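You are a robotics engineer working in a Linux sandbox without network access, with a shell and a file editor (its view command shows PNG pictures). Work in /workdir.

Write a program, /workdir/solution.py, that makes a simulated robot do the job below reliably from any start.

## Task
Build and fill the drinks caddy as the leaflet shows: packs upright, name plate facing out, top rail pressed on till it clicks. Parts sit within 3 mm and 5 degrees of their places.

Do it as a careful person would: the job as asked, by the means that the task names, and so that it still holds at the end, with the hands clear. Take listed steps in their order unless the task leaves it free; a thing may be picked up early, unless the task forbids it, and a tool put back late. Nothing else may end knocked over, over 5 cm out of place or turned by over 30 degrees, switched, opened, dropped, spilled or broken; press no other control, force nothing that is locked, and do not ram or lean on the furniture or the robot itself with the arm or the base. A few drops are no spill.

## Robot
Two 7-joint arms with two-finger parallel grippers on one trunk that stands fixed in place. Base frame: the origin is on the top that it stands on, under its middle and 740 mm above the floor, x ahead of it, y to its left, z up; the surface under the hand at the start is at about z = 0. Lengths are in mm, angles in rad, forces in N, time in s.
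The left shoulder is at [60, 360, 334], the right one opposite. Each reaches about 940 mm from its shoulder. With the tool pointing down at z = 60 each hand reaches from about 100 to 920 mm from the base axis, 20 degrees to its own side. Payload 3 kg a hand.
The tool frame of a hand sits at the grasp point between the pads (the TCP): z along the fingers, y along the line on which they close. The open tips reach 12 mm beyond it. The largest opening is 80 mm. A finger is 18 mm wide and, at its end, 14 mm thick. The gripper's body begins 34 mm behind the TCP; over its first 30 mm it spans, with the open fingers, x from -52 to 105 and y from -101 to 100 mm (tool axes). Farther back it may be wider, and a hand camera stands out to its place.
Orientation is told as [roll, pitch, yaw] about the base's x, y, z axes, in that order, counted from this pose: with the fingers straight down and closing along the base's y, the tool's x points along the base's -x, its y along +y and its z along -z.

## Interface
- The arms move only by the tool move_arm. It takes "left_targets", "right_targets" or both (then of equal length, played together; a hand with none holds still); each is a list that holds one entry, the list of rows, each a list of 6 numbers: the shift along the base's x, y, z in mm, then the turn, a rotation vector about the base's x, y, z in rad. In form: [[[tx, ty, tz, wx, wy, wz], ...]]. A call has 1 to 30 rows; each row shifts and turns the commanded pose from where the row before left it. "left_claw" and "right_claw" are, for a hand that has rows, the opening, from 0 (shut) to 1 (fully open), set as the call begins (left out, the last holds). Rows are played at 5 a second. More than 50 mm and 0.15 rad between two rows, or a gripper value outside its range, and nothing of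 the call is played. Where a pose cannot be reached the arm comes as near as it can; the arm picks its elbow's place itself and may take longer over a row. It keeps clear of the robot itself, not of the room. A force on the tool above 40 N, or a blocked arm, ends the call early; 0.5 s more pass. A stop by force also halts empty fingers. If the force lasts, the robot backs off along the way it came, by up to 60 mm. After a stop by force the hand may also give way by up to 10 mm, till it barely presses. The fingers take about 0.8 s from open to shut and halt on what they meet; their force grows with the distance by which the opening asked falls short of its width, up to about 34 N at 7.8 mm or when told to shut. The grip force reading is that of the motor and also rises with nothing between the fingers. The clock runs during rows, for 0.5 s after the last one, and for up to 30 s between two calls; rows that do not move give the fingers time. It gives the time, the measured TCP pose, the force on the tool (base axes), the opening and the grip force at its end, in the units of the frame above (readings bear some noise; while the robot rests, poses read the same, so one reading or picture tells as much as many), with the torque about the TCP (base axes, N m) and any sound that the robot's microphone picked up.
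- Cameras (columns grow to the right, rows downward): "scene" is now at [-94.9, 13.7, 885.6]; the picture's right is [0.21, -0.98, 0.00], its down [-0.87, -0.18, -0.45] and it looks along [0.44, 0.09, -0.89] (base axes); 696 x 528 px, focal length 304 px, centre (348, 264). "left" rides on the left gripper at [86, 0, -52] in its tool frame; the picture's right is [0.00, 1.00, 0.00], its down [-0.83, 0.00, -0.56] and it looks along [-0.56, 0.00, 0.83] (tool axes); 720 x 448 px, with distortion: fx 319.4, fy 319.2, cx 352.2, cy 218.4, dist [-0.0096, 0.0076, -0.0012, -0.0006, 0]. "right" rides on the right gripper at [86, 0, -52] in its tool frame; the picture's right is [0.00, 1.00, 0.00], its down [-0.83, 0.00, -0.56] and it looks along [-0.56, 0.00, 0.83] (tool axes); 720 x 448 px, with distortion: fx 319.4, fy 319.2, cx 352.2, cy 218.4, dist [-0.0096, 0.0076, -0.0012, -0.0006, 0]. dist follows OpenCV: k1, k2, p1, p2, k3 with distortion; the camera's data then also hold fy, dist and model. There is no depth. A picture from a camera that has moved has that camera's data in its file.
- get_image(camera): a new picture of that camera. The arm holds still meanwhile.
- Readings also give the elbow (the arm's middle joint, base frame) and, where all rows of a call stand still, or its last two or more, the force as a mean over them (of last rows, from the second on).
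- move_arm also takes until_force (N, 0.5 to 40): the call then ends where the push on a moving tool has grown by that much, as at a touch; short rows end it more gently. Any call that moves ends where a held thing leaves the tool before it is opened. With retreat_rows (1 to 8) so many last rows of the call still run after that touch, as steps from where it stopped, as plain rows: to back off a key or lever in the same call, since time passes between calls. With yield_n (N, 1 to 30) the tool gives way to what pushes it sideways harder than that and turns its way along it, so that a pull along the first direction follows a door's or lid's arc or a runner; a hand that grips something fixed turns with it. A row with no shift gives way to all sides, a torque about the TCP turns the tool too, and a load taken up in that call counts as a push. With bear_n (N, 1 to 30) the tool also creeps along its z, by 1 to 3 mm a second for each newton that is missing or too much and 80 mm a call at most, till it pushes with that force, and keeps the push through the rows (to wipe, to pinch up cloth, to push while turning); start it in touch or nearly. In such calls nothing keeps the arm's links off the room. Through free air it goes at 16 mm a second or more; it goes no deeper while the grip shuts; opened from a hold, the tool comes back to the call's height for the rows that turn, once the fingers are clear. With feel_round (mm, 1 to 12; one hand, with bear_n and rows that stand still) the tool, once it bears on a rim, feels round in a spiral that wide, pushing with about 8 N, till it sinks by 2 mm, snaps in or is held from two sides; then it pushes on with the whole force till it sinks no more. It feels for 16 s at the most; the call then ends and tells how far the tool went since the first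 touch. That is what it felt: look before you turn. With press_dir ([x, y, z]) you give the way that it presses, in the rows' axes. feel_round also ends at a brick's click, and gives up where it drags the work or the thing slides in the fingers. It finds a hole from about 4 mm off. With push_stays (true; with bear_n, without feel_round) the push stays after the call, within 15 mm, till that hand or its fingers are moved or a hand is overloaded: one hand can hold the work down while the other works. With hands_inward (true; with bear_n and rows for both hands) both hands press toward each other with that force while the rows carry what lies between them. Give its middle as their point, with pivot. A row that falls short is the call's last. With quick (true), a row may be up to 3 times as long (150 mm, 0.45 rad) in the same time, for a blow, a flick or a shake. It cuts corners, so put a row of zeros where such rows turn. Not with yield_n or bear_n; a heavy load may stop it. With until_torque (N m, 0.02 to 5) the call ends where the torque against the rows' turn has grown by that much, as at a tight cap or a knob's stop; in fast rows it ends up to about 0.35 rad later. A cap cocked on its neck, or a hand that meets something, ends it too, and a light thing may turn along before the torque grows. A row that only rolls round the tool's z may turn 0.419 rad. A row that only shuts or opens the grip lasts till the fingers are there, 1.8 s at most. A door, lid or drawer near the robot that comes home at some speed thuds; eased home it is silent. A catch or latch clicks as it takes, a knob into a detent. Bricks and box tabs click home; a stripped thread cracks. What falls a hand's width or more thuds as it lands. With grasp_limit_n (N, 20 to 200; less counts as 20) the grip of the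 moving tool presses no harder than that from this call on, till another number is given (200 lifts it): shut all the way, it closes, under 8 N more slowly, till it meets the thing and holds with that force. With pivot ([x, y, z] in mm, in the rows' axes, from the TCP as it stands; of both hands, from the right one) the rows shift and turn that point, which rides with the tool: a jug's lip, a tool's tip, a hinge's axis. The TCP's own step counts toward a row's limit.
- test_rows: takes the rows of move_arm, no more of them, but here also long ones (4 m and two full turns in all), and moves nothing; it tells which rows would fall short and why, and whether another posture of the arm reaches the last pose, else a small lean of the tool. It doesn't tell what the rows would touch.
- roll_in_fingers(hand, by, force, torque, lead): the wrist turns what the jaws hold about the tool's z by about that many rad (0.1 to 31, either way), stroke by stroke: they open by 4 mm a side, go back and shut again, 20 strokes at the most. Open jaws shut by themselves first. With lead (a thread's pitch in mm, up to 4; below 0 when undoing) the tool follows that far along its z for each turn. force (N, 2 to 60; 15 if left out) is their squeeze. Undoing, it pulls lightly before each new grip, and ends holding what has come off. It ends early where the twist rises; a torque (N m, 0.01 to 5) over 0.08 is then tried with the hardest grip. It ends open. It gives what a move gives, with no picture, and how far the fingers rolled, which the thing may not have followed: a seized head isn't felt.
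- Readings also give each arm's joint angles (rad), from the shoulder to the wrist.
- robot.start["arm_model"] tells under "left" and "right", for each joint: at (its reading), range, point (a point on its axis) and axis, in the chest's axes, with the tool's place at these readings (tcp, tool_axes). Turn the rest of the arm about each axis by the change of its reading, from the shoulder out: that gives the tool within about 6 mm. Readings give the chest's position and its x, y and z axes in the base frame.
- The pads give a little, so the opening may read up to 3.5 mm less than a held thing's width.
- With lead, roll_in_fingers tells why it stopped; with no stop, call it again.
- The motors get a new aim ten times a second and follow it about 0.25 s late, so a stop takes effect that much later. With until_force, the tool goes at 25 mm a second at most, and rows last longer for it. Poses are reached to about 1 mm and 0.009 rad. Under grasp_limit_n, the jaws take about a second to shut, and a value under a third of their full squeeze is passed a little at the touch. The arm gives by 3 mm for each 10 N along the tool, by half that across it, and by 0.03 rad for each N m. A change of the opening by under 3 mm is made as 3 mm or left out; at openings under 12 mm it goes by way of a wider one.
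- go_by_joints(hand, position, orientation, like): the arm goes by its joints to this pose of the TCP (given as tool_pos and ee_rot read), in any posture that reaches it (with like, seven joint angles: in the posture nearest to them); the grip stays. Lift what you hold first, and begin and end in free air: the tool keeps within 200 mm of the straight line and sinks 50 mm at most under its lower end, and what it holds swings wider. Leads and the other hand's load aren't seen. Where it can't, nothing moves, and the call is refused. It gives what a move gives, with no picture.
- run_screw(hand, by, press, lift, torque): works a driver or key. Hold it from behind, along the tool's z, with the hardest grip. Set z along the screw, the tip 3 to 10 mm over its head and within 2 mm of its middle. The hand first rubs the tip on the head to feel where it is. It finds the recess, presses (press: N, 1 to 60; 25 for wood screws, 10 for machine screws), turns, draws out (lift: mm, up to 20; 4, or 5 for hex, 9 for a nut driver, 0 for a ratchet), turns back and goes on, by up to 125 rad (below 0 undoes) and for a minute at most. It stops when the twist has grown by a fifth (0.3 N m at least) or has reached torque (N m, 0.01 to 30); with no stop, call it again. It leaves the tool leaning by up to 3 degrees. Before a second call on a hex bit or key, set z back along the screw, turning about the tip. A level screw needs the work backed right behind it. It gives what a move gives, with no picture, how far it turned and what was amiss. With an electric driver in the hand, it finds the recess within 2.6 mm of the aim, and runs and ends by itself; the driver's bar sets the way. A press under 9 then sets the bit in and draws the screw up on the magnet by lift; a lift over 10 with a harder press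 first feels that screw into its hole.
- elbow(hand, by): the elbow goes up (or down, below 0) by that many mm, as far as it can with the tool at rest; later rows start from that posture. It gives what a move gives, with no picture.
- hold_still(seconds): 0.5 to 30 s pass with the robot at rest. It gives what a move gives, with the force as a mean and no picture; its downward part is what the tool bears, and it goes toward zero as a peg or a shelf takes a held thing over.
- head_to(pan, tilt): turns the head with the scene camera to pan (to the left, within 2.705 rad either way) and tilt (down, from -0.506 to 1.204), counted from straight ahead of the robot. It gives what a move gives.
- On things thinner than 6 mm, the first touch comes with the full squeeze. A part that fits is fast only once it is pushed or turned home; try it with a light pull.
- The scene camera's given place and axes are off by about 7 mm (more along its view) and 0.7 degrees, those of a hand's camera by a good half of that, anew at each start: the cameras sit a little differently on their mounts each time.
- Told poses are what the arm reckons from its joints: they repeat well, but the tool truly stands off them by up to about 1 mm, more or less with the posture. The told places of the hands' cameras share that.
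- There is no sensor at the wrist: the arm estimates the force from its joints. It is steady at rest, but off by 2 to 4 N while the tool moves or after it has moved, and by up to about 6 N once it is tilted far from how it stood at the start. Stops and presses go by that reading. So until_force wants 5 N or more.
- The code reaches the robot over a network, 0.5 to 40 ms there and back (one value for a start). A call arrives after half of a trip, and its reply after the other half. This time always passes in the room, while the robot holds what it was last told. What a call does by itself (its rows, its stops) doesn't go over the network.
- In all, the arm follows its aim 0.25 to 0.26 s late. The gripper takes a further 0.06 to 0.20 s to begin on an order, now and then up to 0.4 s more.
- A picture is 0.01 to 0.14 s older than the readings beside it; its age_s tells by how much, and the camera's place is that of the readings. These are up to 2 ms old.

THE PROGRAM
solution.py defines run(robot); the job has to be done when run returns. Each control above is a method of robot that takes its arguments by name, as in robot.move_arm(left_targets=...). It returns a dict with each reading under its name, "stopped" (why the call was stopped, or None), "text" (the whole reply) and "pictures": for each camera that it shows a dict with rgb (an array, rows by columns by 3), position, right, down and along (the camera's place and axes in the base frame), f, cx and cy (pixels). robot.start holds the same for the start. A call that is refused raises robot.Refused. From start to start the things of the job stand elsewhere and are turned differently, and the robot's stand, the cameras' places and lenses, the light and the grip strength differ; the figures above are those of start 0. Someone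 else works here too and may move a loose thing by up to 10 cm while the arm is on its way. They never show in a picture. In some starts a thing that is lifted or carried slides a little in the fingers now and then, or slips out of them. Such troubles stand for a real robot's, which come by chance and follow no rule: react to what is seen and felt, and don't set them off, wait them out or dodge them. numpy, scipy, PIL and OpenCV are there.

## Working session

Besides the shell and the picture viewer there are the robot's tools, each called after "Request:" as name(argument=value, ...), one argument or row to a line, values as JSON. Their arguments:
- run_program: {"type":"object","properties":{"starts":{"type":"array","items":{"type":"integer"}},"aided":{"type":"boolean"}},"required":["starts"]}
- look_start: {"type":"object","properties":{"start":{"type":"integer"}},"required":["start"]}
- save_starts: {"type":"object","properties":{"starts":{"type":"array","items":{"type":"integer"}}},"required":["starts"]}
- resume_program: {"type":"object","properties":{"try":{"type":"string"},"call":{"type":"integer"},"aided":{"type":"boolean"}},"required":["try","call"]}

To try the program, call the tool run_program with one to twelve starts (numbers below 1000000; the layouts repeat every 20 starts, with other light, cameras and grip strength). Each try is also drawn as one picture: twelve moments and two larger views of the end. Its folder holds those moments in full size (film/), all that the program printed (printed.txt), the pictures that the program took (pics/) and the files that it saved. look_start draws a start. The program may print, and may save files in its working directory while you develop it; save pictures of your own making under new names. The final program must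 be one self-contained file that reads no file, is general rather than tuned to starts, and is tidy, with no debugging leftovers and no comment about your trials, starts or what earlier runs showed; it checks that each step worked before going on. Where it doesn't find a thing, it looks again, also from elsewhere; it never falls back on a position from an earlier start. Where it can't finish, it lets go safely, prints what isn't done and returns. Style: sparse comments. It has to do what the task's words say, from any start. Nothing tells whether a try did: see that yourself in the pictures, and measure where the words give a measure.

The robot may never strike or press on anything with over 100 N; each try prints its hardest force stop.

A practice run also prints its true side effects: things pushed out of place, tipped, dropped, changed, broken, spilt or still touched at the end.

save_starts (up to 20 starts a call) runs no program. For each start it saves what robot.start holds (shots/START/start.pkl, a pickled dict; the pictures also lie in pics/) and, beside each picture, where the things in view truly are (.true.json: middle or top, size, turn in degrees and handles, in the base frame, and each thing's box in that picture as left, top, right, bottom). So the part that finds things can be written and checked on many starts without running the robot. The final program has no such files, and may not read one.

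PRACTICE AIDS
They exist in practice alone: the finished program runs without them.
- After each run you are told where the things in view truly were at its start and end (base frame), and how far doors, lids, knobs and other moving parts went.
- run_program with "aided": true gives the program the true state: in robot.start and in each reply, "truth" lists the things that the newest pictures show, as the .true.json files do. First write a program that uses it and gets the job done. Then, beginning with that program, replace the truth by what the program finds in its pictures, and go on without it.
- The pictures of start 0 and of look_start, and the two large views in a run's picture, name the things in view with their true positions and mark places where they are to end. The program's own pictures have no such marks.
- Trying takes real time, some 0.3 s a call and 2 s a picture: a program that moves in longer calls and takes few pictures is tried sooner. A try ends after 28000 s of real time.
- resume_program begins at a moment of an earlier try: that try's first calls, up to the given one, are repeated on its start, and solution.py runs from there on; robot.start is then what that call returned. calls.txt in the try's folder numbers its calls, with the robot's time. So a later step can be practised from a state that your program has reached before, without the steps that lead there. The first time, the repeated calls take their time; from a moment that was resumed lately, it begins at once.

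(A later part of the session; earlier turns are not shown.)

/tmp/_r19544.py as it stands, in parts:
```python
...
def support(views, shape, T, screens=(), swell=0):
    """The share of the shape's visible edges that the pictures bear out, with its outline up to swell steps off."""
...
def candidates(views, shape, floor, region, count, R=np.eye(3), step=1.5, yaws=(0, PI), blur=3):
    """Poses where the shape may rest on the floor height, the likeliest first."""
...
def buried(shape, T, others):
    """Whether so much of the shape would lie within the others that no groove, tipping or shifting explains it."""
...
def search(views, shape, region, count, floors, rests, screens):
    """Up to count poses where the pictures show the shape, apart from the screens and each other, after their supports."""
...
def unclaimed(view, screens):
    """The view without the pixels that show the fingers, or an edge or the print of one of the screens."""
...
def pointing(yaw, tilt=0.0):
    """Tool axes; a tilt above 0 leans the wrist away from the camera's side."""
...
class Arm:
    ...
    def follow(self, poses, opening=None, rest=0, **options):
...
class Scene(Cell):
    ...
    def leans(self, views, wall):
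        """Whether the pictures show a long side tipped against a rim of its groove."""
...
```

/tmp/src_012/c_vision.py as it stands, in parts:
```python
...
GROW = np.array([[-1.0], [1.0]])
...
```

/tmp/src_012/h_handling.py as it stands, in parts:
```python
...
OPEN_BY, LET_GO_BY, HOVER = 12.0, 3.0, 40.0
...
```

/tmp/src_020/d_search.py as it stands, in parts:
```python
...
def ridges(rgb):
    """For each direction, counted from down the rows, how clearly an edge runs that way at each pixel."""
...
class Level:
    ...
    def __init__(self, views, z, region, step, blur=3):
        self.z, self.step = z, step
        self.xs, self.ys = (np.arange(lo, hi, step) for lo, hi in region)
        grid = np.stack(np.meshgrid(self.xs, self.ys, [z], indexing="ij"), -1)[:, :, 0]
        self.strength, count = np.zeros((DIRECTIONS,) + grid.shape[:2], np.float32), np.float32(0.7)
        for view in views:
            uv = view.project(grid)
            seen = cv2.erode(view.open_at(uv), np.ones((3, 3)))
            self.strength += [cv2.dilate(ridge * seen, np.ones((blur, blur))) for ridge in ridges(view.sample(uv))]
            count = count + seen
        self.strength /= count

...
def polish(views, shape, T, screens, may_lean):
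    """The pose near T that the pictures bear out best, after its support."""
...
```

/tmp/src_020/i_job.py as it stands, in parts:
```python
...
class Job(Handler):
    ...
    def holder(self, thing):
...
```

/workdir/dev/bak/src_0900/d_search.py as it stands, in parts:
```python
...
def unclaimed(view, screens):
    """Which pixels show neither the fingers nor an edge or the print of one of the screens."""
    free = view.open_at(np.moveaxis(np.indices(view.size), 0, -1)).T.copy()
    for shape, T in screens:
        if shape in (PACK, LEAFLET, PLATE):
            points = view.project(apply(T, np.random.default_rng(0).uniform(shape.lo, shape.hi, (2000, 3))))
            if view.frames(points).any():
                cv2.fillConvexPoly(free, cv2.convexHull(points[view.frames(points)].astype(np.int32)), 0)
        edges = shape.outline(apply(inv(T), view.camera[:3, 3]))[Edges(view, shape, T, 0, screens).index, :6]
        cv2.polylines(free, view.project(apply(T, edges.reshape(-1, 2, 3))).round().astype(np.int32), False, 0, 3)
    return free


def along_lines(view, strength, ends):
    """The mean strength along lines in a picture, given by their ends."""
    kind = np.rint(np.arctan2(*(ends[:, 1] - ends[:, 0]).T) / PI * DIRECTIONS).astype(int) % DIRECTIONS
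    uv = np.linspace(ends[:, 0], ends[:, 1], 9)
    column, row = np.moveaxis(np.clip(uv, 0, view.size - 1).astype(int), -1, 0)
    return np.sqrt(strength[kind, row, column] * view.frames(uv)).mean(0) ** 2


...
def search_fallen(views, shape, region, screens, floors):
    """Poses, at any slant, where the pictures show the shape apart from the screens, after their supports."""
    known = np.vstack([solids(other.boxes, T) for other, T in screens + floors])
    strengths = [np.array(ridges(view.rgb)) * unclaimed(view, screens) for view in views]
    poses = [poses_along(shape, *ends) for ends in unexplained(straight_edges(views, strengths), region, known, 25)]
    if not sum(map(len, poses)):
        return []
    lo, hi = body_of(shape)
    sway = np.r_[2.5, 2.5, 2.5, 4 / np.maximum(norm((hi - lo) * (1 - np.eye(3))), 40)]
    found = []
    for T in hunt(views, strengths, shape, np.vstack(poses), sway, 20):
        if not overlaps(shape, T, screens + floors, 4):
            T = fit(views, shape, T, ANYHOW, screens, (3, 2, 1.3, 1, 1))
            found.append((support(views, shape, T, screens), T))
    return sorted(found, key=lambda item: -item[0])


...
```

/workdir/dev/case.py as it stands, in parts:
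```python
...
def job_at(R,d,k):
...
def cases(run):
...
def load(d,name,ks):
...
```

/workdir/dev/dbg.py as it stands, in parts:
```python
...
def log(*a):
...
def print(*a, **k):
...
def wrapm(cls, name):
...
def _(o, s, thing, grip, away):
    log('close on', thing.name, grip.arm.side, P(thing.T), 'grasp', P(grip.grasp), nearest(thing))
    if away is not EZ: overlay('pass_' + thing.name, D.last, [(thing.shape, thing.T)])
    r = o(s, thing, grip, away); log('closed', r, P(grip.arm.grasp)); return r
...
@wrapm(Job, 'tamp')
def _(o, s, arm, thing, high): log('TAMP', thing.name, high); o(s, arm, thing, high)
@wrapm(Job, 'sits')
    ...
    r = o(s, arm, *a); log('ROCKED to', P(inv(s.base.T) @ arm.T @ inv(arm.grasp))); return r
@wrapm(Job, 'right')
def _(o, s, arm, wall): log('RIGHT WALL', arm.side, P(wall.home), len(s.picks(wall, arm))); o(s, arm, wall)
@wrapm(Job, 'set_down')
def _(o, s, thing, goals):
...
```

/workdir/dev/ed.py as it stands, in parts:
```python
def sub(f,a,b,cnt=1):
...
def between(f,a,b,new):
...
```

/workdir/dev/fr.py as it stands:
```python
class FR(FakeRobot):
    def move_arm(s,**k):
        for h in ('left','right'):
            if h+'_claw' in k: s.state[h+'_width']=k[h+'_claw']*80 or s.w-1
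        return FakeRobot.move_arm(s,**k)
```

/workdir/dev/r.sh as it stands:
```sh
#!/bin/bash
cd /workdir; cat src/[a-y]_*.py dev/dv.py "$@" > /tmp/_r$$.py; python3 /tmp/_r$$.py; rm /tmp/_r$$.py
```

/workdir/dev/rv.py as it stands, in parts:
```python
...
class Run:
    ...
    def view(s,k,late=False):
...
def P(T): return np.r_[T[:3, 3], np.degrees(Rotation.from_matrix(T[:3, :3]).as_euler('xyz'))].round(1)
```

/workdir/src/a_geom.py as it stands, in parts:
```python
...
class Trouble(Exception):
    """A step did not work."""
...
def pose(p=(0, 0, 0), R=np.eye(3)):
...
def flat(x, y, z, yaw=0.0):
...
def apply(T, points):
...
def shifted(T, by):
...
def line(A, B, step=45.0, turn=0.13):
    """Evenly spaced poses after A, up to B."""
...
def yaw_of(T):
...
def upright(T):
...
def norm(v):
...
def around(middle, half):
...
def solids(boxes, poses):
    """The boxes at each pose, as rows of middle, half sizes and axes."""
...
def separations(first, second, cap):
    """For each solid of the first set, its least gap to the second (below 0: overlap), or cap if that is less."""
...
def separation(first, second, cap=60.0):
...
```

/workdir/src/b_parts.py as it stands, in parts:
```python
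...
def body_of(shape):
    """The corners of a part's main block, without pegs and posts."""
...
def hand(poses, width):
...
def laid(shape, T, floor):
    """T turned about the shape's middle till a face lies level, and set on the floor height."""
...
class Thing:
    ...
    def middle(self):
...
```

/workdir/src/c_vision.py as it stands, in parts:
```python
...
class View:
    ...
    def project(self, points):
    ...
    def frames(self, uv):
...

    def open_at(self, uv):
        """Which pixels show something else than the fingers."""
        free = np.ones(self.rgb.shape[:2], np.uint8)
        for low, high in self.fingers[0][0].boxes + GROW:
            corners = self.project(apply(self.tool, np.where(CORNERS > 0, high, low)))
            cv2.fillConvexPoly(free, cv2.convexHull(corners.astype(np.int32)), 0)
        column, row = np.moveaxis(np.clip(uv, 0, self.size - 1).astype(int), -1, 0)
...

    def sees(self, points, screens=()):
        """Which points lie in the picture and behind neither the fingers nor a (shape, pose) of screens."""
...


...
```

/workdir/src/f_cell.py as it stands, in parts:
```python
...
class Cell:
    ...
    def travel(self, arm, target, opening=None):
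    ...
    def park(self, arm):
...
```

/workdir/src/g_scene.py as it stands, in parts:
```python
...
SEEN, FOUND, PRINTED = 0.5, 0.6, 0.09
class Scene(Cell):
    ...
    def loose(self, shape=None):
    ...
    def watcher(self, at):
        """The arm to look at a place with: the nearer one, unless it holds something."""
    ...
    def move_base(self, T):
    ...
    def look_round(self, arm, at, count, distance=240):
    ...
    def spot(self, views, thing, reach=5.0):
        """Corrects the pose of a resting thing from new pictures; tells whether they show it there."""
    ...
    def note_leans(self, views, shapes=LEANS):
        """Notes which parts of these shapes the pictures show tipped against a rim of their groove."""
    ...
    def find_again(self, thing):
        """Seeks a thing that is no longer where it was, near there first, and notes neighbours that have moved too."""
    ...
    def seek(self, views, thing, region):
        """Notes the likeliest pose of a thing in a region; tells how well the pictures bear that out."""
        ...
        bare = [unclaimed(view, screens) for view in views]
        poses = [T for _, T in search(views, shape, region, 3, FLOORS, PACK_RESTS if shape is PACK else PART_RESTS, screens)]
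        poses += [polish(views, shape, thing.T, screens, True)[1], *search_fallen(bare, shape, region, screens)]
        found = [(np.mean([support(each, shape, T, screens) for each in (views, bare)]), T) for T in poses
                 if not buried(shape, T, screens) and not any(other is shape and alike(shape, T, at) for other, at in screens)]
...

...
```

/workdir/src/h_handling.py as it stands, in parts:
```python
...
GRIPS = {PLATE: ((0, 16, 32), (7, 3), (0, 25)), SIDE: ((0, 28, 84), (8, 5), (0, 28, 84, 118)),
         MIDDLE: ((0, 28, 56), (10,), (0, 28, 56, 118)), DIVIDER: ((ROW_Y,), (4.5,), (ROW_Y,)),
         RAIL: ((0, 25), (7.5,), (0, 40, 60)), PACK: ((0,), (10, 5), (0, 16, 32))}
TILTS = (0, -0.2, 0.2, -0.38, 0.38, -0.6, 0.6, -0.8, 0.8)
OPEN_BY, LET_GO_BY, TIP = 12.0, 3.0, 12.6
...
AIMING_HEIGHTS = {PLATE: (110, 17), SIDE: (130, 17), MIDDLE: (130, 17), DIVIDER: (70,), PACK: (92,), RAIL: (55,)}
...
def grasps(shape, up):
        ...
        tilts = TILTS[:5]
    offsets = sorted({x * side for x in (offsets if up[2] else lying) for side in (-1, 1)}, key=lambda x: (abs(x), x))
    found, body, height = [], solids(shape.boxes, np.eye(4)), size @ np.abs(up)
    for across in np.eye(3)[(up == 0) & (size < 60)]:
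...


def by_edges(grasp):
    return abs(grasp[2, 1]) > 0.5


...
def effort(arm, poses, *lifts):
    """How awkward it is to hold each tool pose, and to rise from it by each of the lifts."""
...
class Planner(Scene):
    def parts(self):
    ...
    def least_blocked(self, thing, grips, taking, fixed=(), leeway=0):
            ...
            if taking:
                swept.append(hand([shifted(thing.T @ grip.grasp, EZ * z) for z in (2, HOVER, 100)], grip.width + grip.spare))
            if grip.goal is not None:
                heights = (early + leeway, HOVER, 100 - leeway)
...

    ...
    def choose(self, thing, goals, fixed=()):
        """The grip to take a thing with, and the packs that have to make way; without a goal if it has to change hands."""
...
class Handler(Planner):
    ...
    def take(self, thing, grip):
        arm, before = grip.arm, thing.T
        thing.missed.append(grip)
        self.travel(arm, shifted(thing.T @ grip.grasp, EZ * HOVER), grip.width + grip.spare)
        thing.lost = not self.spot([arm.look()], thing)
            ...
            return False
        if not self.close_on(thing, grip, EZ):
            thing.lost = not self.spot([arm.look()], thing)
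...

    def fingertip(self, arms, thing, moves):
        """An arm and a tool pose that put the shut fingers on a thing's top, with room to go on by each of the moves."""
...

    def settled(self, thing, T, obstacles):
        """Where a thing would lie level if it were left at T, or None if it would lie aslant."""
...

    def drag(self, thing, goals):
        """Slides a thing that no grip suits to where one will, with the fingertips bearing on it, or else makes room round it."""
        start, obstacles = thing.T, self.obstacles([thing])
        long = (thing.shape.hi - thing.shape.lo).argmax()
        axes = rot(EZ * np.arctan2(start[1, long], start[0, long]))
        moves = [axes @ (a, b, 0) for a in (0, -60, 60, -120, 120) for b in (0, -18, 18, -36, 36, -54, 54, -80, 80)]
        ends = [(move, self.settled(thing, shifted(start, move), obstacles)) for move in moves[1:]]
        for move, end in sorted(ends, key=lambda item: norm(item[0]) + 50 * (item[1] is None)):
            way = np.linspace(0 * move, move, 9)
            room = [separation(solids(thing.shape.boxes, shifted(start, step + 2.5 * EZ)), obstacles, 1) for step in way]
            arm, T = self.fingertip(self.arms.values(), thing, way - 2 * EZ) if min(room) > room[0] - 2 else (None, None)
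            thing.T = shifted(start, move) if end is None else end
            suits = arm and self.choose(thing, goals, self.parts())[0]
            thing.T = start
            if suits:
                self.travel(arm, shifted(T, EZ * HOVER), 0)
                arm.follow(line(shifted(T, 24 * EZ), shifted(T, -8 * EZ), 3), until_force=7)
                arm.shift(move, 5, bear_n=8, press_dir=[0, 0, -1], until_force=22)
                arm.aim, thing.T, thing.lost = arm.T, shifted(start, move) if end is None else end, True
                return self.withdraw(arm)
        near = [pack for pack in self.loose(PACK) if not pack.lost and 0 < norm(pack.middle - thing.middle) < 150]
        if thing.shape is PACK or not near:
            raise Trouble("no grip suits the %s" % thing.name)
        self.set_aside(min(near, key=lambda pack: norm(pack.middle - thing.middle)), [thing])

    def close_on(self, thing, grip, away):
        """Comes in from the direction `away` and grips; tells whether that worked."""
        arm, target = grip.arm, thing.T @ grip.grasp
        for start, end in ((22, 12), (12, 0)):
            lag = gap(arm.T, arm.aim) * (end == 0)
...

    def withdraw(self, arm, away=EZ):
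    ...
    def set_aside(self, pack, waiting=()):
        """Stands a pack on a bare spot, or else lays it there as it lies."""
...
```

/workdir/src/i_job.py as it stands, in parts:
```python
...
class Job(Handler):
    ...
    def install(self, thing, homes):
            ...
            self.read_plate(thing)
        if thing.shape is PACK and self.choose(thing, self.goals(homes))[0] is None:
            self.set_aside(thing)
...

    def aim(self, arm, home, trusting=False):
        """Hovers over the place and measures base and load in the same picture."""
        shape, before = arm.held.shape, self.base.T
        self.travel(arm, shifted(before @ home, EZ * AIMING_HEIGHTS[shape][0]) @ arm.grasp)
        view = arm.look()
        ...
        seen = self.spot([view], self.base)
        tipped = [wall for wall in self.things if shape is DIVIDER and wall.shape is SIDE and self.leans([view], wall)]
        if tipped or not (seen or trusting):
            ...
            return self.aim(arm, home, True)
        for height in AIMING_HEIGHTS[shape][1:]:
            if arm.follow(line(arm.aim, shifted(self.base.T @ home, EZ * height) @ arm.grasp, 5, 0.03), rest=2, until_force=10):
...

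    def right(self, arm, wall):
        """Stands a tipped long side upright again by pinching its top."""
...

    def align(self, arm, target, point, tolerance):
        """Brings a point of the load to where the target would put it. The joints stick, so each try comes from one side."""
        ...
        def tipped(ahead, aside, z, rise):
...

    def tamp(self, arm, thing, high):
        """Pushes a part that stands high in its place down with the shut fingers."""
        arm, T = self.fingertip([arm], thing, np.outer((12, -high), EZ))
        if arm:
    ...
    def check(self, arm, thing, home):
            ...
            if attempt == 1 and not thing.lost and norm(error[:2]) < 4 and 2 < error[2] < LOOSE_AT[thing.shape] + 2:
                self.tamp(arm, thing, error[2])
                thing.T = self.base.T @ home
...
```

```bash
cd /workdir && python3 dev/pm.py 027_138:76,78,80 027_126:71,73,75; grep -n "FIND AGAIN\|found again\|PRINT" runs/027_start126/log.txt | head -30;  grep -n "FIND AGAIN\|found again\|PRINT" runs/027_start138/log.txt | head -30
```

```text
329:[155 353s r813] PRINT Trying again: test drop
330:[155 353s r813] FIND AGAIN middle wall [340.  200.  153.7   0.1  -0.9  21.3]
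351:[170 381s r1275] found again [320.8 191.5  17.6 -87.1   4.4  10.3]  lost: []
518:[246 607s r1809] FIND AGAIN base [242.6  84.4  -0.5   0.    0.  155.4]
534:[256 622s r1871] found again [243.   84.2  -0.    0.    0.  155.5]  lost: []
606:[287 702s r2001] PRINT Trying again: test drop
607:[287 702s r2001] FIND AGAIN divider [243.3  84.4  87.1  -0.1  -0.1  65.3]
619:[297 718s r2147] found again [ 245.5   62.7   64.4    0.2   -0.2 -110.2]  lost: []
696:[328 820s r2551] PRINT Trying again: test drop
697:[328 820s r2551] FIND AGAIN divider [243.8  84.8  87.8   0.    0.2  65.6]
737:[357 900s r3051] found again [263.4 148.3  -0.7   0.    0.  155.5]  lost: []
759:[365 947s r3150] PRINT Trying again: test drop
760:[365 947s r3150] FIND AGAIN divider [ 299.8 -109.9  215.5    0.1   -0.9   77.6]
771:[375 963s r3340] found again [ 291.7 -134.    22.5   89.8   -0.    82.8]  lost: []
979:[466 1421s r4410] PRINT Trying again: the divider lay where no grip suited it
980:[466 1421s r4410] FIND AGAIN divider [278.4 181.1  -0.    0.    0.  155.5]
1006:[483 1466s r4704] found again [242.9  85.2  18.4   0.   -0.1  65.3]  lost: []
1204:[562 1728s r5182] PRINT Trying again: test drop
1205:[562 1728s r5182] FIND AGAIN berry [ 406.  -131.2  202.1    3.4  -11.5   49.6]
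1220:[574 1752s r5255] found again [395.4 -99.4  25.6 -98.6   0.7   9.6]  lost: []
1442:[665 2043s r5799] FIND AGAIN orange [443.  -46.1  -0.    0.    0.2 173.2]
1453:[675 2064s r5879] found again [444.9 -31.2  13.   90.1   0.1 170. ]  lost: []
1475:[685 2123s r5996] PRINT Trying again: the orange lay where no grip suited it
1476:[685 2123s r5996] FIND AGAIN orange [381.3 -80.9  13.   90.1   0.1 170. ]
1502:    log('FIND AGAIN', thing.name, P(thing.T)); o(s, thing); log('found again', P(thing.T), nearest(thing), 'lost:', [t.name for t in s.things if t.lost]); overlay('again_' + thing.name, D.last, [(thing.shape, thing.T)], s.screens(thing))
152:[82 206s r569] PRINT Trying again: test drop
153:[82 206s r569] FIND AGAIN name plate [250.2 -28.2 251.7   2.2 -16.9  -3. ]
169:[94 224s r674] found again [265.8 -30.4   0.2  -0.1  -0.  168.5]  lost: []
251:[126 320s r824] PRINT Trying again: test drop
252:[126 320s r824] FIND AGAIN long side [318.8 313.9 202.6   0.5  -2.8  49.3]
275:[142 342s r1202] found again [295.7 310.4  22.2 -89.8   0.1  95.2]  lost: []
446:[214 516s r1536] PRINT Trying again: test drop
447:[214 516s r1536] FIND AGAIN middle wall [374.3 338.6 165.4  -0.1  -0.9  71. ]
470:[230 537s r1910] found again [374.7 351.2  10.1   0.1  -0.   75.3]  lost: ['top rail']
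471:[230 537s r1910] FIND AGAIN top rail [435.8 400.6  10.2   0.4   0.2  93.4]
482:[240 581s r2065] found again [439.5 398.9  10.5  -0.1   0.1  93. ]  lost: []
591:[283 729s r2493] PRINT Trying again: it stopped 50 mm above its place
645:[305 802s r2717] PRINT Trying again: test drop
646:[305 802s r2717] FIND AGAIN divider [222.5  68.7 118.7  -1.7   8.3  69.2]
679:[330 877s r3172] found again [ 213.2 -106.9   19.1 -109.9    0.1   76. ]  lost: []
700:[339 925s r3325] FIND AGAIN divider [ 213.2 -107.    18.6 -109.9    0.1   76.1]
715:[351 942s r3700] found again [ 198.6 -105.1   14.3 -106.2    0.2   75.8]  lost: []
726:[355 955s r3794] PRINT Trying again: the divider lay where no grip suited it
727:[355 955s r3794] FIND AGAIN divider [196.8 -42.8   3.  -90.    0.   75.8]
738:[365 982s r4056] found again [197.4 -98.    3.8 -91.9   0.   77.8]  lost: []
912:[435 1318s r4933] PRINT Trying again: the divider lay where no grip suited it
913:[435 1318s r4933] FIND AGAIN divider [210.  -39.4   3.  -90.   -0.   77.8]
925:[445 1337s r5030] found again [198.3 -94.1   3.7 -91.7   0.2  77.8]  lost: []
937:[449 1380s r5095] PRINT Trying again: the divider lay where no grip suited it
938:[449 1380s r5095] FIND AGAIN divider [210.9 -35.5   3.  -90.    0.   77.8]
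954:[461 1403s r5206] found again [198.  -92.1   3.7 -90.8   0.2  77.8]  lost: []
1097:[522 1660s r5669] PRINT Trying again: test drop
1098:[522 1660s r5669] FIND AGAIN chai [332.   63.6 130.9   3.6  -1.7 -17.2]
1114:[534 1681s r5748] found again [413.6  16.4  22.9 -75.2  89.8 -74.9]  lost: []
```

View /workdir/v/m.png

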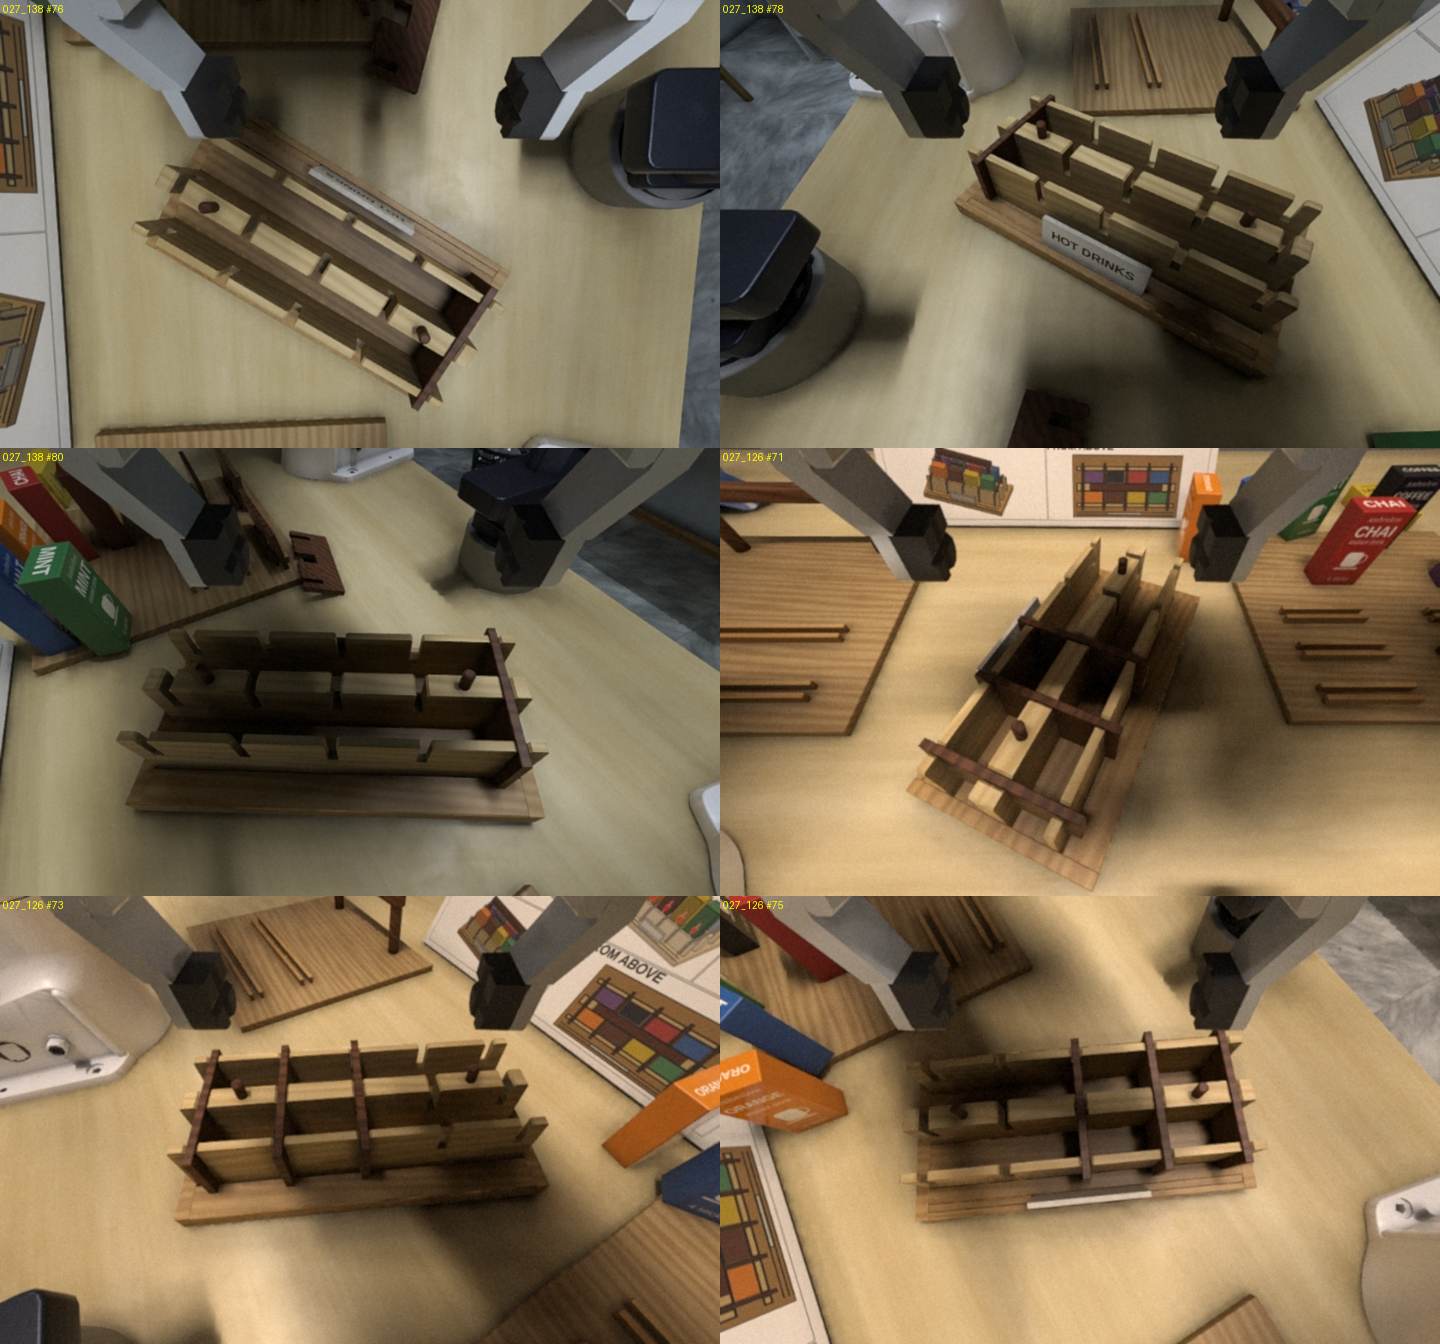

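```bash
cd /workdir && cat > /tmp/t5.py <<'EOF'
j,thing,V=load('027_126','divider',list(range(71,76))); shape=thing.shape; at=thing.middle*(1,1,0)
j.spot(V,j.base); j.note_leans(V)
screens=j.screens()+[(t.shape,t.T) for t in j.outlines]; U=[unclaimed(v,screens) for v in V]
T=j.base.T@flat(0,0,18,PI/2); T=fit(V,shape,T,screens=screens)
print(P(T),support(V,shape,T),support(V,shape,T,screens),support(U,shape,T,screens),buried(shape,T,screens))
region=[around(x,123) for x in at[:2]]
for floor in FLOORS:
  for R in PART_RESTS:
    c=[fit(V,shape,T,spreads=(3,2,1.3,1)) for T in candidates(V,shape,floor,region,8,R)]
    print(floor,[(P(inv(j.base.T)@T)[[0,1,5]].round().tolist(),round(support(V,shape,T),2),buried(shape,T,screens)) for T in c])
for s,T in search(V,shape,region,3,FLOORS,PART_RESTS,screens): print(s,P(inv(j.base.T)@T))
EOF
dev/r.sh dev/fake.py dev/fr.py dev/rv.py dev/case.py /tmp/t5.py 2>&1 | sed 's/np.float64//g; s/np.False_/F/g; s/np.True_/T/g'
```

```text
[ 242.8   84.7   18.5    0.1   -0.  -114.7] 0.7088407999174606 0.780098915439442 0.753772353859437 False
0 [([56.0, -46.0, -0.0], (0.47), T), ([7.0, -46.0, -0.0], (0.43), T), ([-53.0, 36.0, 0.0], (0.37), T), ([66.0, -46.0, -0.0], (0.42), T), ([-51.0, -46.0, -0.0], (0.44), T), ([8.0, -61.0, 6.0], (0.39), T), ([65.0, 37.0, 0.0], (0.43), T), ([-58.0, -46.0, -0.0], (0.44), T)]
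0 [([-71.0, 8.0, 1.0], (0.42), T), ([-60.0, 8.0, 0.0], (0.42), T), ([-6.0, 8.0, 1.0], (0.36), T), ([67.0, 8.0, -0.0], (0.36), T), ([78.0, 7.0, -2.0], (0.3), T), ([4.0, 8.0, -0.0], (0.41), T), ([87.0, 53.0, 0.0], (0.33), T), ([57.0, 53.0, 1.0], (0.37), T)]
0 [([66.0, -38.0, -0.0], (0.43), T), ([-5.0, -38.0, 0.0], (0.42), T), ([0.0, -38.0, 0.0], (0.44), T), ([-70.0, -39.0, 1.0], (0.34), T), ([56.0, -38.0, 0.0], (0.44), T), ([-82.0, -39.0, 2.0], (0.31), T), ([88.0, 7.0, 1.0], (0.29), T), ([62.0, 7.0, -1.0], (0.37), T)]
10.0 [([1.0, -45.0, -4.0], (0.38), T), ([56.0, 39.0, 5.0], (0.4), T), ([-56.0, 35.0, 0.0], (0.46), F), ([59.0, -45.0, -4.0], (0.38), T), ([-57.0, -46.0, -5.0], (0.39), T), ([-49.0, 35.0, 0.0], (0.46), F), ([65.0, -46.0, -4.0], (0.38), T), ([-65.0, -46.0, -5.0], (0.33), T)]
10.0 [([-87.0, 8.0, 1.0], (0.41), T), ([-62.0, 8.0, -0.0], (0.43), T), ([54.0, -10.0, 1.0], (0.36), T), ([47.0, -10.0, 1.0], (0.37), T), ([-56.0, 36.0, 4.0], (0.33), T), ([-7.0, -31.0, 2.0], (0.3), T), ([83.0, 53.0, -0.0], (0.35), T), ([48.0, 52.0, 1.0], (0.35), T)]
10.0 [([62.0, -38.0, 1.0], (0.38), T), ([56.0, -38.0, 2.0], (0.42), T), ([-52.0, -38.0, -1.0], (0.35), T), ([-75.0, -38.0, 0.0], (0.36), T), ([-62.0, -11.0, 4.0], (0.34), T), ([-53.0, 5.0, 2.0], (0.32), T), ([-6.0, -38.0, 1.0], (0.37), T), ([56.0, 6.0, 2.0], (0.39), T)]
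18.5 [([55.0, 40.0, 0.0], (0.66), T), ([56.0, -0.0, -90.0], (0.69), T), ([1.0, -41.0, -0.0], (0.61), T), ([-57.0, -41.0, 0.0], (0.59), T), ([0.0, -8.0, -4.0], (0.42), T), ([-1.0, 41.0, 0.0], (0.59), T), ([1.0, 7.0, 5.0], (0.38), T), ([-56.0, 40.0, -0.0], (0.59), T)]
18.5 [([-76.0, 10.0, -2.0], (0.27), T), ([-86.0, 10.0, 2.0], (0.29), T), ([54.0, -24.0, 2.0], (0.37), F), ([54.0, 34.0, 2.0], (0.38), T), ([-9.0, -24.0, -1.0], (0.28), F), ([-10.0, 9.0, -2.0], (0.34), T), ([47.0, -24.0, 2.0], (0.35), F), ([78.0, 53.0, 2.0], (0.31), F)]
18.5 [([-71.0, -36.0, -0.0], (0.32), T), ([-55.0, -36.0, -2.0], (0.32), T), ([55.0, -38.0, 1.0], (0.42), T), ([-6.0, -37.0, -2.0], (0.36), T), ([64.0, -38.0, 1.0], (0.36), T), ([9.0, -72.0, -1.0], (0.3), T), ([-15.0, -71.0, -2.0], (0.3), F), ([48.0, 7.0, 2.0], (0.32), F)]
0.5292369856433997 [-49.4  35.5  11.    0.   -0.1   0.3]
0.5236483397481332 [ 55.3 -22.4  20.3  91.3  -1.5   0.2]
```

```bash
cd /workdir && cat > /tmp/e.py <<'EOF'
from ed import *
between('c_vision.py', "    def open_at(self", "    def sees(self", '''    def unmasked(self):
        """Which pixels show something else than the fingers and what has been masked."""
        free = np.ones(self.rgb.shape[:2], np.uint8) if self.free is None else self.free.copy()
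        for low, high in self.fingers[0][0].boxes + GROW:
            corners = self.project(apply(self.tool, np.where(CORNERS > 0, high, low)))
            cv2.fillConvexPoly(free, cv2.convexHull(corners.astype(np.int32)), 0)
        return free

''')
sub('d_search.py', '''            seen = cv2.erode(view.open_at(uv), np.ones((3, 3)))
''', '''            column, row = np.moveaxis(np.clip(uv, 0, view.size - 1).astype(int), -1, 0)
            seen = view.unmasked()[row, column] * cv2.erode(view.frames(uv).astype(np.uint8), np.ones((3, 3)))
''')
sub('d_search.py', "    free = view.open_at(np.moveaxis(np.indices(view.size), 0, -1)).T.copy()\n", "    free = view.unmasked()\n")
sub('c_vision.py', "self.fingers[0][0].boxes + GROW:", "self.fingers[0][0].boxes + GROW * 1.5:")
sub('d_search.py', "region, known, 25)]", "region, known, count)]")
sub('d_search.py', "    strengths = [ridges(view.rgb) * view.free for view in views]\n", "    strengths, count = [ridges(view.rgb) * view.free for view in views], 15 + np.ptp(region[0]) / 18\n")
sub('g_scene.py', '''search(views, shape, region, 3, FLOORS, PACK_RESTS if shape is PACK else PART_RESTS, screens)]
        poses += [polish(views, shape, thing.T, screens, True)[1], *search_fallen(bare, shape, region, screens)]
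''', '''search(bare, shape, region, 3, FLOORS, PACK_RESTS if shape is PACK else PART_RESTS, screens)]
        poses += [polish(views, shape, T, screens, True)[1] for T in (thing.T, *(laid(shape, thing.T, floor) for floor in FLOORS))]
        poses += search_fallen(bare, shape, region, screens)
''')
EOF
PYTHONPATH=dev python3 /tmp/e.py; grep -n "open_at" src/*.py dev/*.py
cat > dev/tseek.py <<'EOF'
N=0; seen=set()
for run in os.environ.get('RUN','027').split(','):
  for d,R,name,at,ks,end in cases(run):
    key=(d,name,tuple(at.round()))
    if key in seen: continue
    seen.add(key); N+=1
    if N%int(os.environ.get('OF',1))!=int(os.environ.get('K',0)): continue
    t0=time.time(); j=job_at(R,d,ks[0])
    thing=min((t for t in j.things if t.name==name),key=lambda t:norm(t.T[:3,3]-at)); shape=thing.shape; thing.lost=True
    V=[R.view(k) for k in ks]; at=thing.middle*(1,1,0); reach=70+np.max(shape.hi-shape.lo)/2+50*(shape is PACK); region=[around(at[0],reach),around(at[1],reach)]
    if norm(j.base.middle-at)<200: j.spot(V,j.base); j.note_leans(V)
    for o in j.loose():
        if not o.lost and norm((o.middle-at)[:2])<100: o.lost=support(V,o.shape,o.T,j.screens(o),1)<0.35
    s=j.seek(V,thing,region); same=''
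    if end!='NOT FOUND':
        v=[float(x) for x in end.split('[')[1].split(']')[0].split()]; W=pose(v[:3],Rotation.from_euler('xyz',v[3:],degrees=True).as_matrix())
        same='same' if s>FOUND and alike(shape,W,thing.T) else 'DIFF was %s'%np.round(v).tolist()
    print(d[9:],name,ks[0],'%.0fs %.2f'%(time.time()-t0,s),same or end,P(thing.T).round().tolist() if same!='same' and s>FOUND else '',[(t.name[:6],round(np.degrees(t.home[2,1]))) for t in j.things if t.tipped] or '',flush=True)
EOF
(RUN=027 K=0 OF=2 dev/r.sh dev/fake.py dev/fr.py dev/rv.py dev/case.py dev/tseek.py > /tmp/s0.txt 2>&1 &  RUN=027 K=1 OF=2 dev/r.sh dev/fake.py dev/fr.py dev/rv.py dev/case.py dev/tseek.py > /tmp/s1.txt 2>&1 &) ; sleep 5
```

```text
(no output)
```

```bash
cd /workdir && cat > /tmp/e.py <<'EOF'
from ed import *
H='h_handling.py'; J='i_job.py'
sub(H, "MIDDLE: ((0, 28, 56), (10,)", "MIDDLE: ((0, 28, 56, 100), (10,)")
sub(H, "    offsets = sorted({x * side for x in (offsets if up[2] else lying) for side in (-1, 1)}, key=lambda x: (abs(x), x))\n",
"""    offsets = offsets if up[2] else lying if up[1] or shape is PACK else (0, 11)
    offsets = sorted({x * side for x in offsets for side in (-1, 1)}, key=lambda x: (abs(x), x))
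""")
sub(H, "def by_edges(grasp):", '''def way_in(T):
    """The steepest direction that lies along the pads of a tool pose."""
    away = EZ - T[:3, 1] * T[2, 1]
    return away / norm(away)


def top_of(thing):
    """The point of a thing's surface above its middle."""
    lo, hi = body_of(thing.shape)
    return apply(thing.T, (lo + hi) / 2) + EZ * ((hi - lo) / 2 / np.maximum(np.abs(thing.T[2, :3]), 1e-3)).min()


def by_edges(grasp):''')
sub(H, "                swept.append(hand([shifted(thing.T @ grip.grasp, EZ * z) for z in (2, HOVER, 100)], grip.width + grip.spare))\n",
"""                T = thing.T @ grip.grasp
                swept.append(hand([shifted(T, by) for by in (2 * EZ, HOVER * way_in(T), 100 * EZ)], grip.width + grip.spare))
""")
sub(H, "        arm, before = grip.arm, thing.T\n", "        arm, before, away = grip.arm, thing.T, way_in(thing.T @ grip.grasp)\n")
sub(H, "shifted(thing.T @ grip.grasp, EZ * HOVER), grip.width + grip.spare)", "shifted(thing.T @ grip.grasp, away * HOVER), grip.width + grip.spare)")
sub(H, "if not self.close_on(thing, grip, EZ):", "if not self.close_on(thing, grip, away):")
between(H, "    def fingertip(self", "    def settled(self", '''    def fingertip(self, thing, points, moves):
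        """A free arm and a tool pose that put the shut fingers on one of a thing's points, with room for each of the moves."""
        poses = np.array([pose(point + TIP * EZ, pointing(yaw_of(thing.T) + k * PI / 4, tilt))
                          for point in points for k in range(8) for tilt in TILTS[:7]])
        ways = np.array([[shifted(T, move) for move in moves] for T in poses])
        room = separations(hand(ways, 0), self.obstacles([thing]), 6).reshape(len(poses), -1).min(1)
        options = []
        for arm in self.arms.values():
            costs = np.maximum(effort(arm, ways[:, 0], HOVER), effort(arm, ways[:, -1], HOVER)) + (arm.side in self.parked)
            options += [(cost - free / 2, arm, T) for T, free, cost in zip(poses, room, costs) if cost < 10 and free > -1 and not arm.held]
        return min(options, key=lambda option: option[0], default=(None,) * 3)[1:]

    def stroke(self, arm, T, move):
        """Sets the shut fingers down at a tool pose and takes along what they bear on."""
        self.travel(arm, shifted(T, EZ * HOVER), 0)
        if arm.follow(line(shifted(T, 24 * EZ), shifted(T, -8 * EZ), 3), until_force=7):
            bearing = shifted(arm.aim, -1.5 * EZ)
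            arm.follow([bearing, *line(bearing, shifted(bearing, move), 2.5)], rest=1, until_force=25)
        self.withdraw(arm)

''')
between(H, "    def drag(self", "    def close_on(self", '''    def drag(self, thing, goals):
        """Slides a thing that no grip suits to where one will; failing that, makes room round it or slides it anywhere."""
        start, obstacles, possible = thing.T, self.obstacles([thing]), []
        long = (thing.shape.hi - thing.shape.lo).argmax()
        axes = rot(EZ * np.arctan2(start[1, long], start[0, long]))
        moves = [axes @ (a, b, 0) for a in (0, -60, 60, -120, 120) for b in (0, -18, 18, -36, 36, -54, 54, -80, 80)]
        ends = [(move, self.settled(thing, shifted(start, move), obstacles)) for move in moves[1:]]
        for move, end in sorted(ends, key=lambda item: norm(item[0]) + 50 * (item[1] is None) + self.random.uniform(0, 25)):
            way = np.linspace(0 * move, move, 9)
            room = [separation(solids(thing.shape.boxes, shifted(start, step + 2.5 * EZ)), obstacles, 1) for step in way]
            free = min(room) > room[0] - 2
            arm, T = self.fingertip(thing, [top_of(thing)], way - 2 * EZ) if free or norm(move) < 20 else (None, None)
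            if arm:
                thing.T = shifted(start, move) if end is None else end
                possible.append((arm, T, move, thing.T))
                suits, thing.T = free and self.choose(thing, goals, self.parts())[0], start
                if suits:
                    break
        else:
            near = [pack for pack in self.loose(PACK) if not pack.lost and 0 < norm(pack.middle - thing.middle) < 150]
            if near and thing.shape is not PACK:
                return self.set_aside(min(near, key=lambda pack: norm(pack.middle - thing.middle)), [thing])
            self.random.shuffle(possible)
        for arm, T, move, end in possible[-1:]:
            self.stroke(arm, T, move)
            thing.T = end
        thing.lost = True

''')
sub(J, '''        if thing.shape is PACK and self.choose(''', '''        if thing.shape is RAIL:
            self.review()
        if thing.shape is PACK and self.choose(''')
sub(J, '''        shape, before = arm.held.shape, self.base.T
        self.travel(''', '''        self.right_tipped()
        shape, before = arm.held.shape, self.base.T
        self.travel(''')
between(J, "        tipped = [wall for", "        for height in AIMING_HEIGHTS", '''        self.note_leans([view], [SIDE] * (shape is DIVIDER))
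        if any(thing.tipped for thing in self.things) or not (seen or trusting):
            self.park(arm)
            if not seen:
                self.find_again(self.base)
            if trusting or norm(gap(before, self.base.T) * (1, 1, 1, 0, 0, 130)) > 4:
                raise Trouble("the caddy is not as it was")
            return self.aim(arm, home, True)
''')
between(J, "    def right(self", "    def align(self", '''    def review(self):
        """Looks all round the caddy for parts that have been tipped."""
        views = self.look_round(self.watcher(self.base.middle), self.base.middle, 4)
        self.spot(views, self.base)
        self.note_leans(views)

    def right_tipped(self):
        """Stands tipped parts upright again by drawing their tops across with the fingertips."""
        for thing in self.things * 3:
            if thing.tipped:
                for arm in self.arms.values():
                    if arm.held and arm.side not in self.parked:
                        self.park(arm)
                tops = np.array([(x, 0, thing.shape.hi[2]) for x in (-28, 28)])
                move = (apply(upright(thing.T), tops[0]) - apply(thing.T, tops[0])) * (1, 1, 0)
                arm, T = self.fingertip(thing, apply(thing.T, tops), [-2 * EZ, move - 2 * EZ])
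                if arm:
                    self.stroke(arm, T, move)
                    thing.home = upright(thing.home)
                    self.review()
        for thing in self.things:
            if thing.tipped:
                print("The %s still leans." % thing.name)
                thing.home = upright(thing.home)
        self.move_base(self.base.T)

''')
sub(J, "arm, T = self.fingertip([arm], thing, np.outer((12, -high), EZ))", "arm, T = self.fingertip(thing, [top_of(thing)], np.outer((12, -high), EZ))")
sub(J, "    def tamp(self, arm, thing, high):", "    def tamp(self, thing, high):")
sub(J, "self.tamp(arm, thing, error[2])", "self.tamp(thing, error[2])")
sub(J, '''                    thing.home = upright(thing.home)
                    self.review()''', '''                    thing.home, thing.T = upright(thing.home), upright(thing.T)
                    self.review()''')
sub(J, '''                thing.home = upright(thing.home)
        self.move_base(self.base.T)
''', '''                thing.home, thing.T = upright(thing.home), upright(thing.T)
''')
sub(J, '''            self.review()
        if thing.shape is PACK and''', '''            self.review()
            self.right_tipped()
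        if thing.shape is PACK and''')
D='../dev/dbg.py'
sub(D, "def _(o, s, arm, thing, high): log('TAMP', thing.name, high); o(s, arm, thing, high)", "def _(o, s, thing, high): log('TAMP', thing.name, high); o(s, thing, high)")
between(D, "@wrapm(Job, 'right')", "@wrapm(Job, 'set_down')", '''@wrapm(Job, 'stroke')
def _(o, s, arm, T, move): log('STROKE', arm.side, 'on base', P(inv(s.base.T) @ T), move @ s.base.T[:3, :3]); o(s, arm, T, move)
@wrapm(Job, 'note_leans')
def _(o, s, views, shapes=LEANS):
    o(s, views, shapes)
    if shapes: log('leans' if not any(t.tipped for t in s.things) else 'LEANS', 'pic', views[0].pic, [(t.name, P(t.home)) for t in s.things if t.tipped])
''')
sub(D, "if away is not EZ: overlay", "if s.holder(thing): overlay")
EOF
PYTHONPATH=dev python3 /tmp/e.py; cat /tmp/s0.txt /tmp/s1.txt; cat dev/dr.sh
```

```text
start125 long side 59 44s 0.78 same  [('long s', 12)]
start125 name plate 39 17s 0.90 same  
#!/bin/bash
cd /workdir; export OMP_NUM_THREADS=1
echo "$@" | tr ' ' '\n' | xargs -P2 -I{} bash -c 'N="({},)" timeout 400 dev/r.sh dev/fake.py dev/dry0.py dev/dry.py > /tmp/dry_{}.txt 2>&1; cat /tmp/dry_{}.txt'
```

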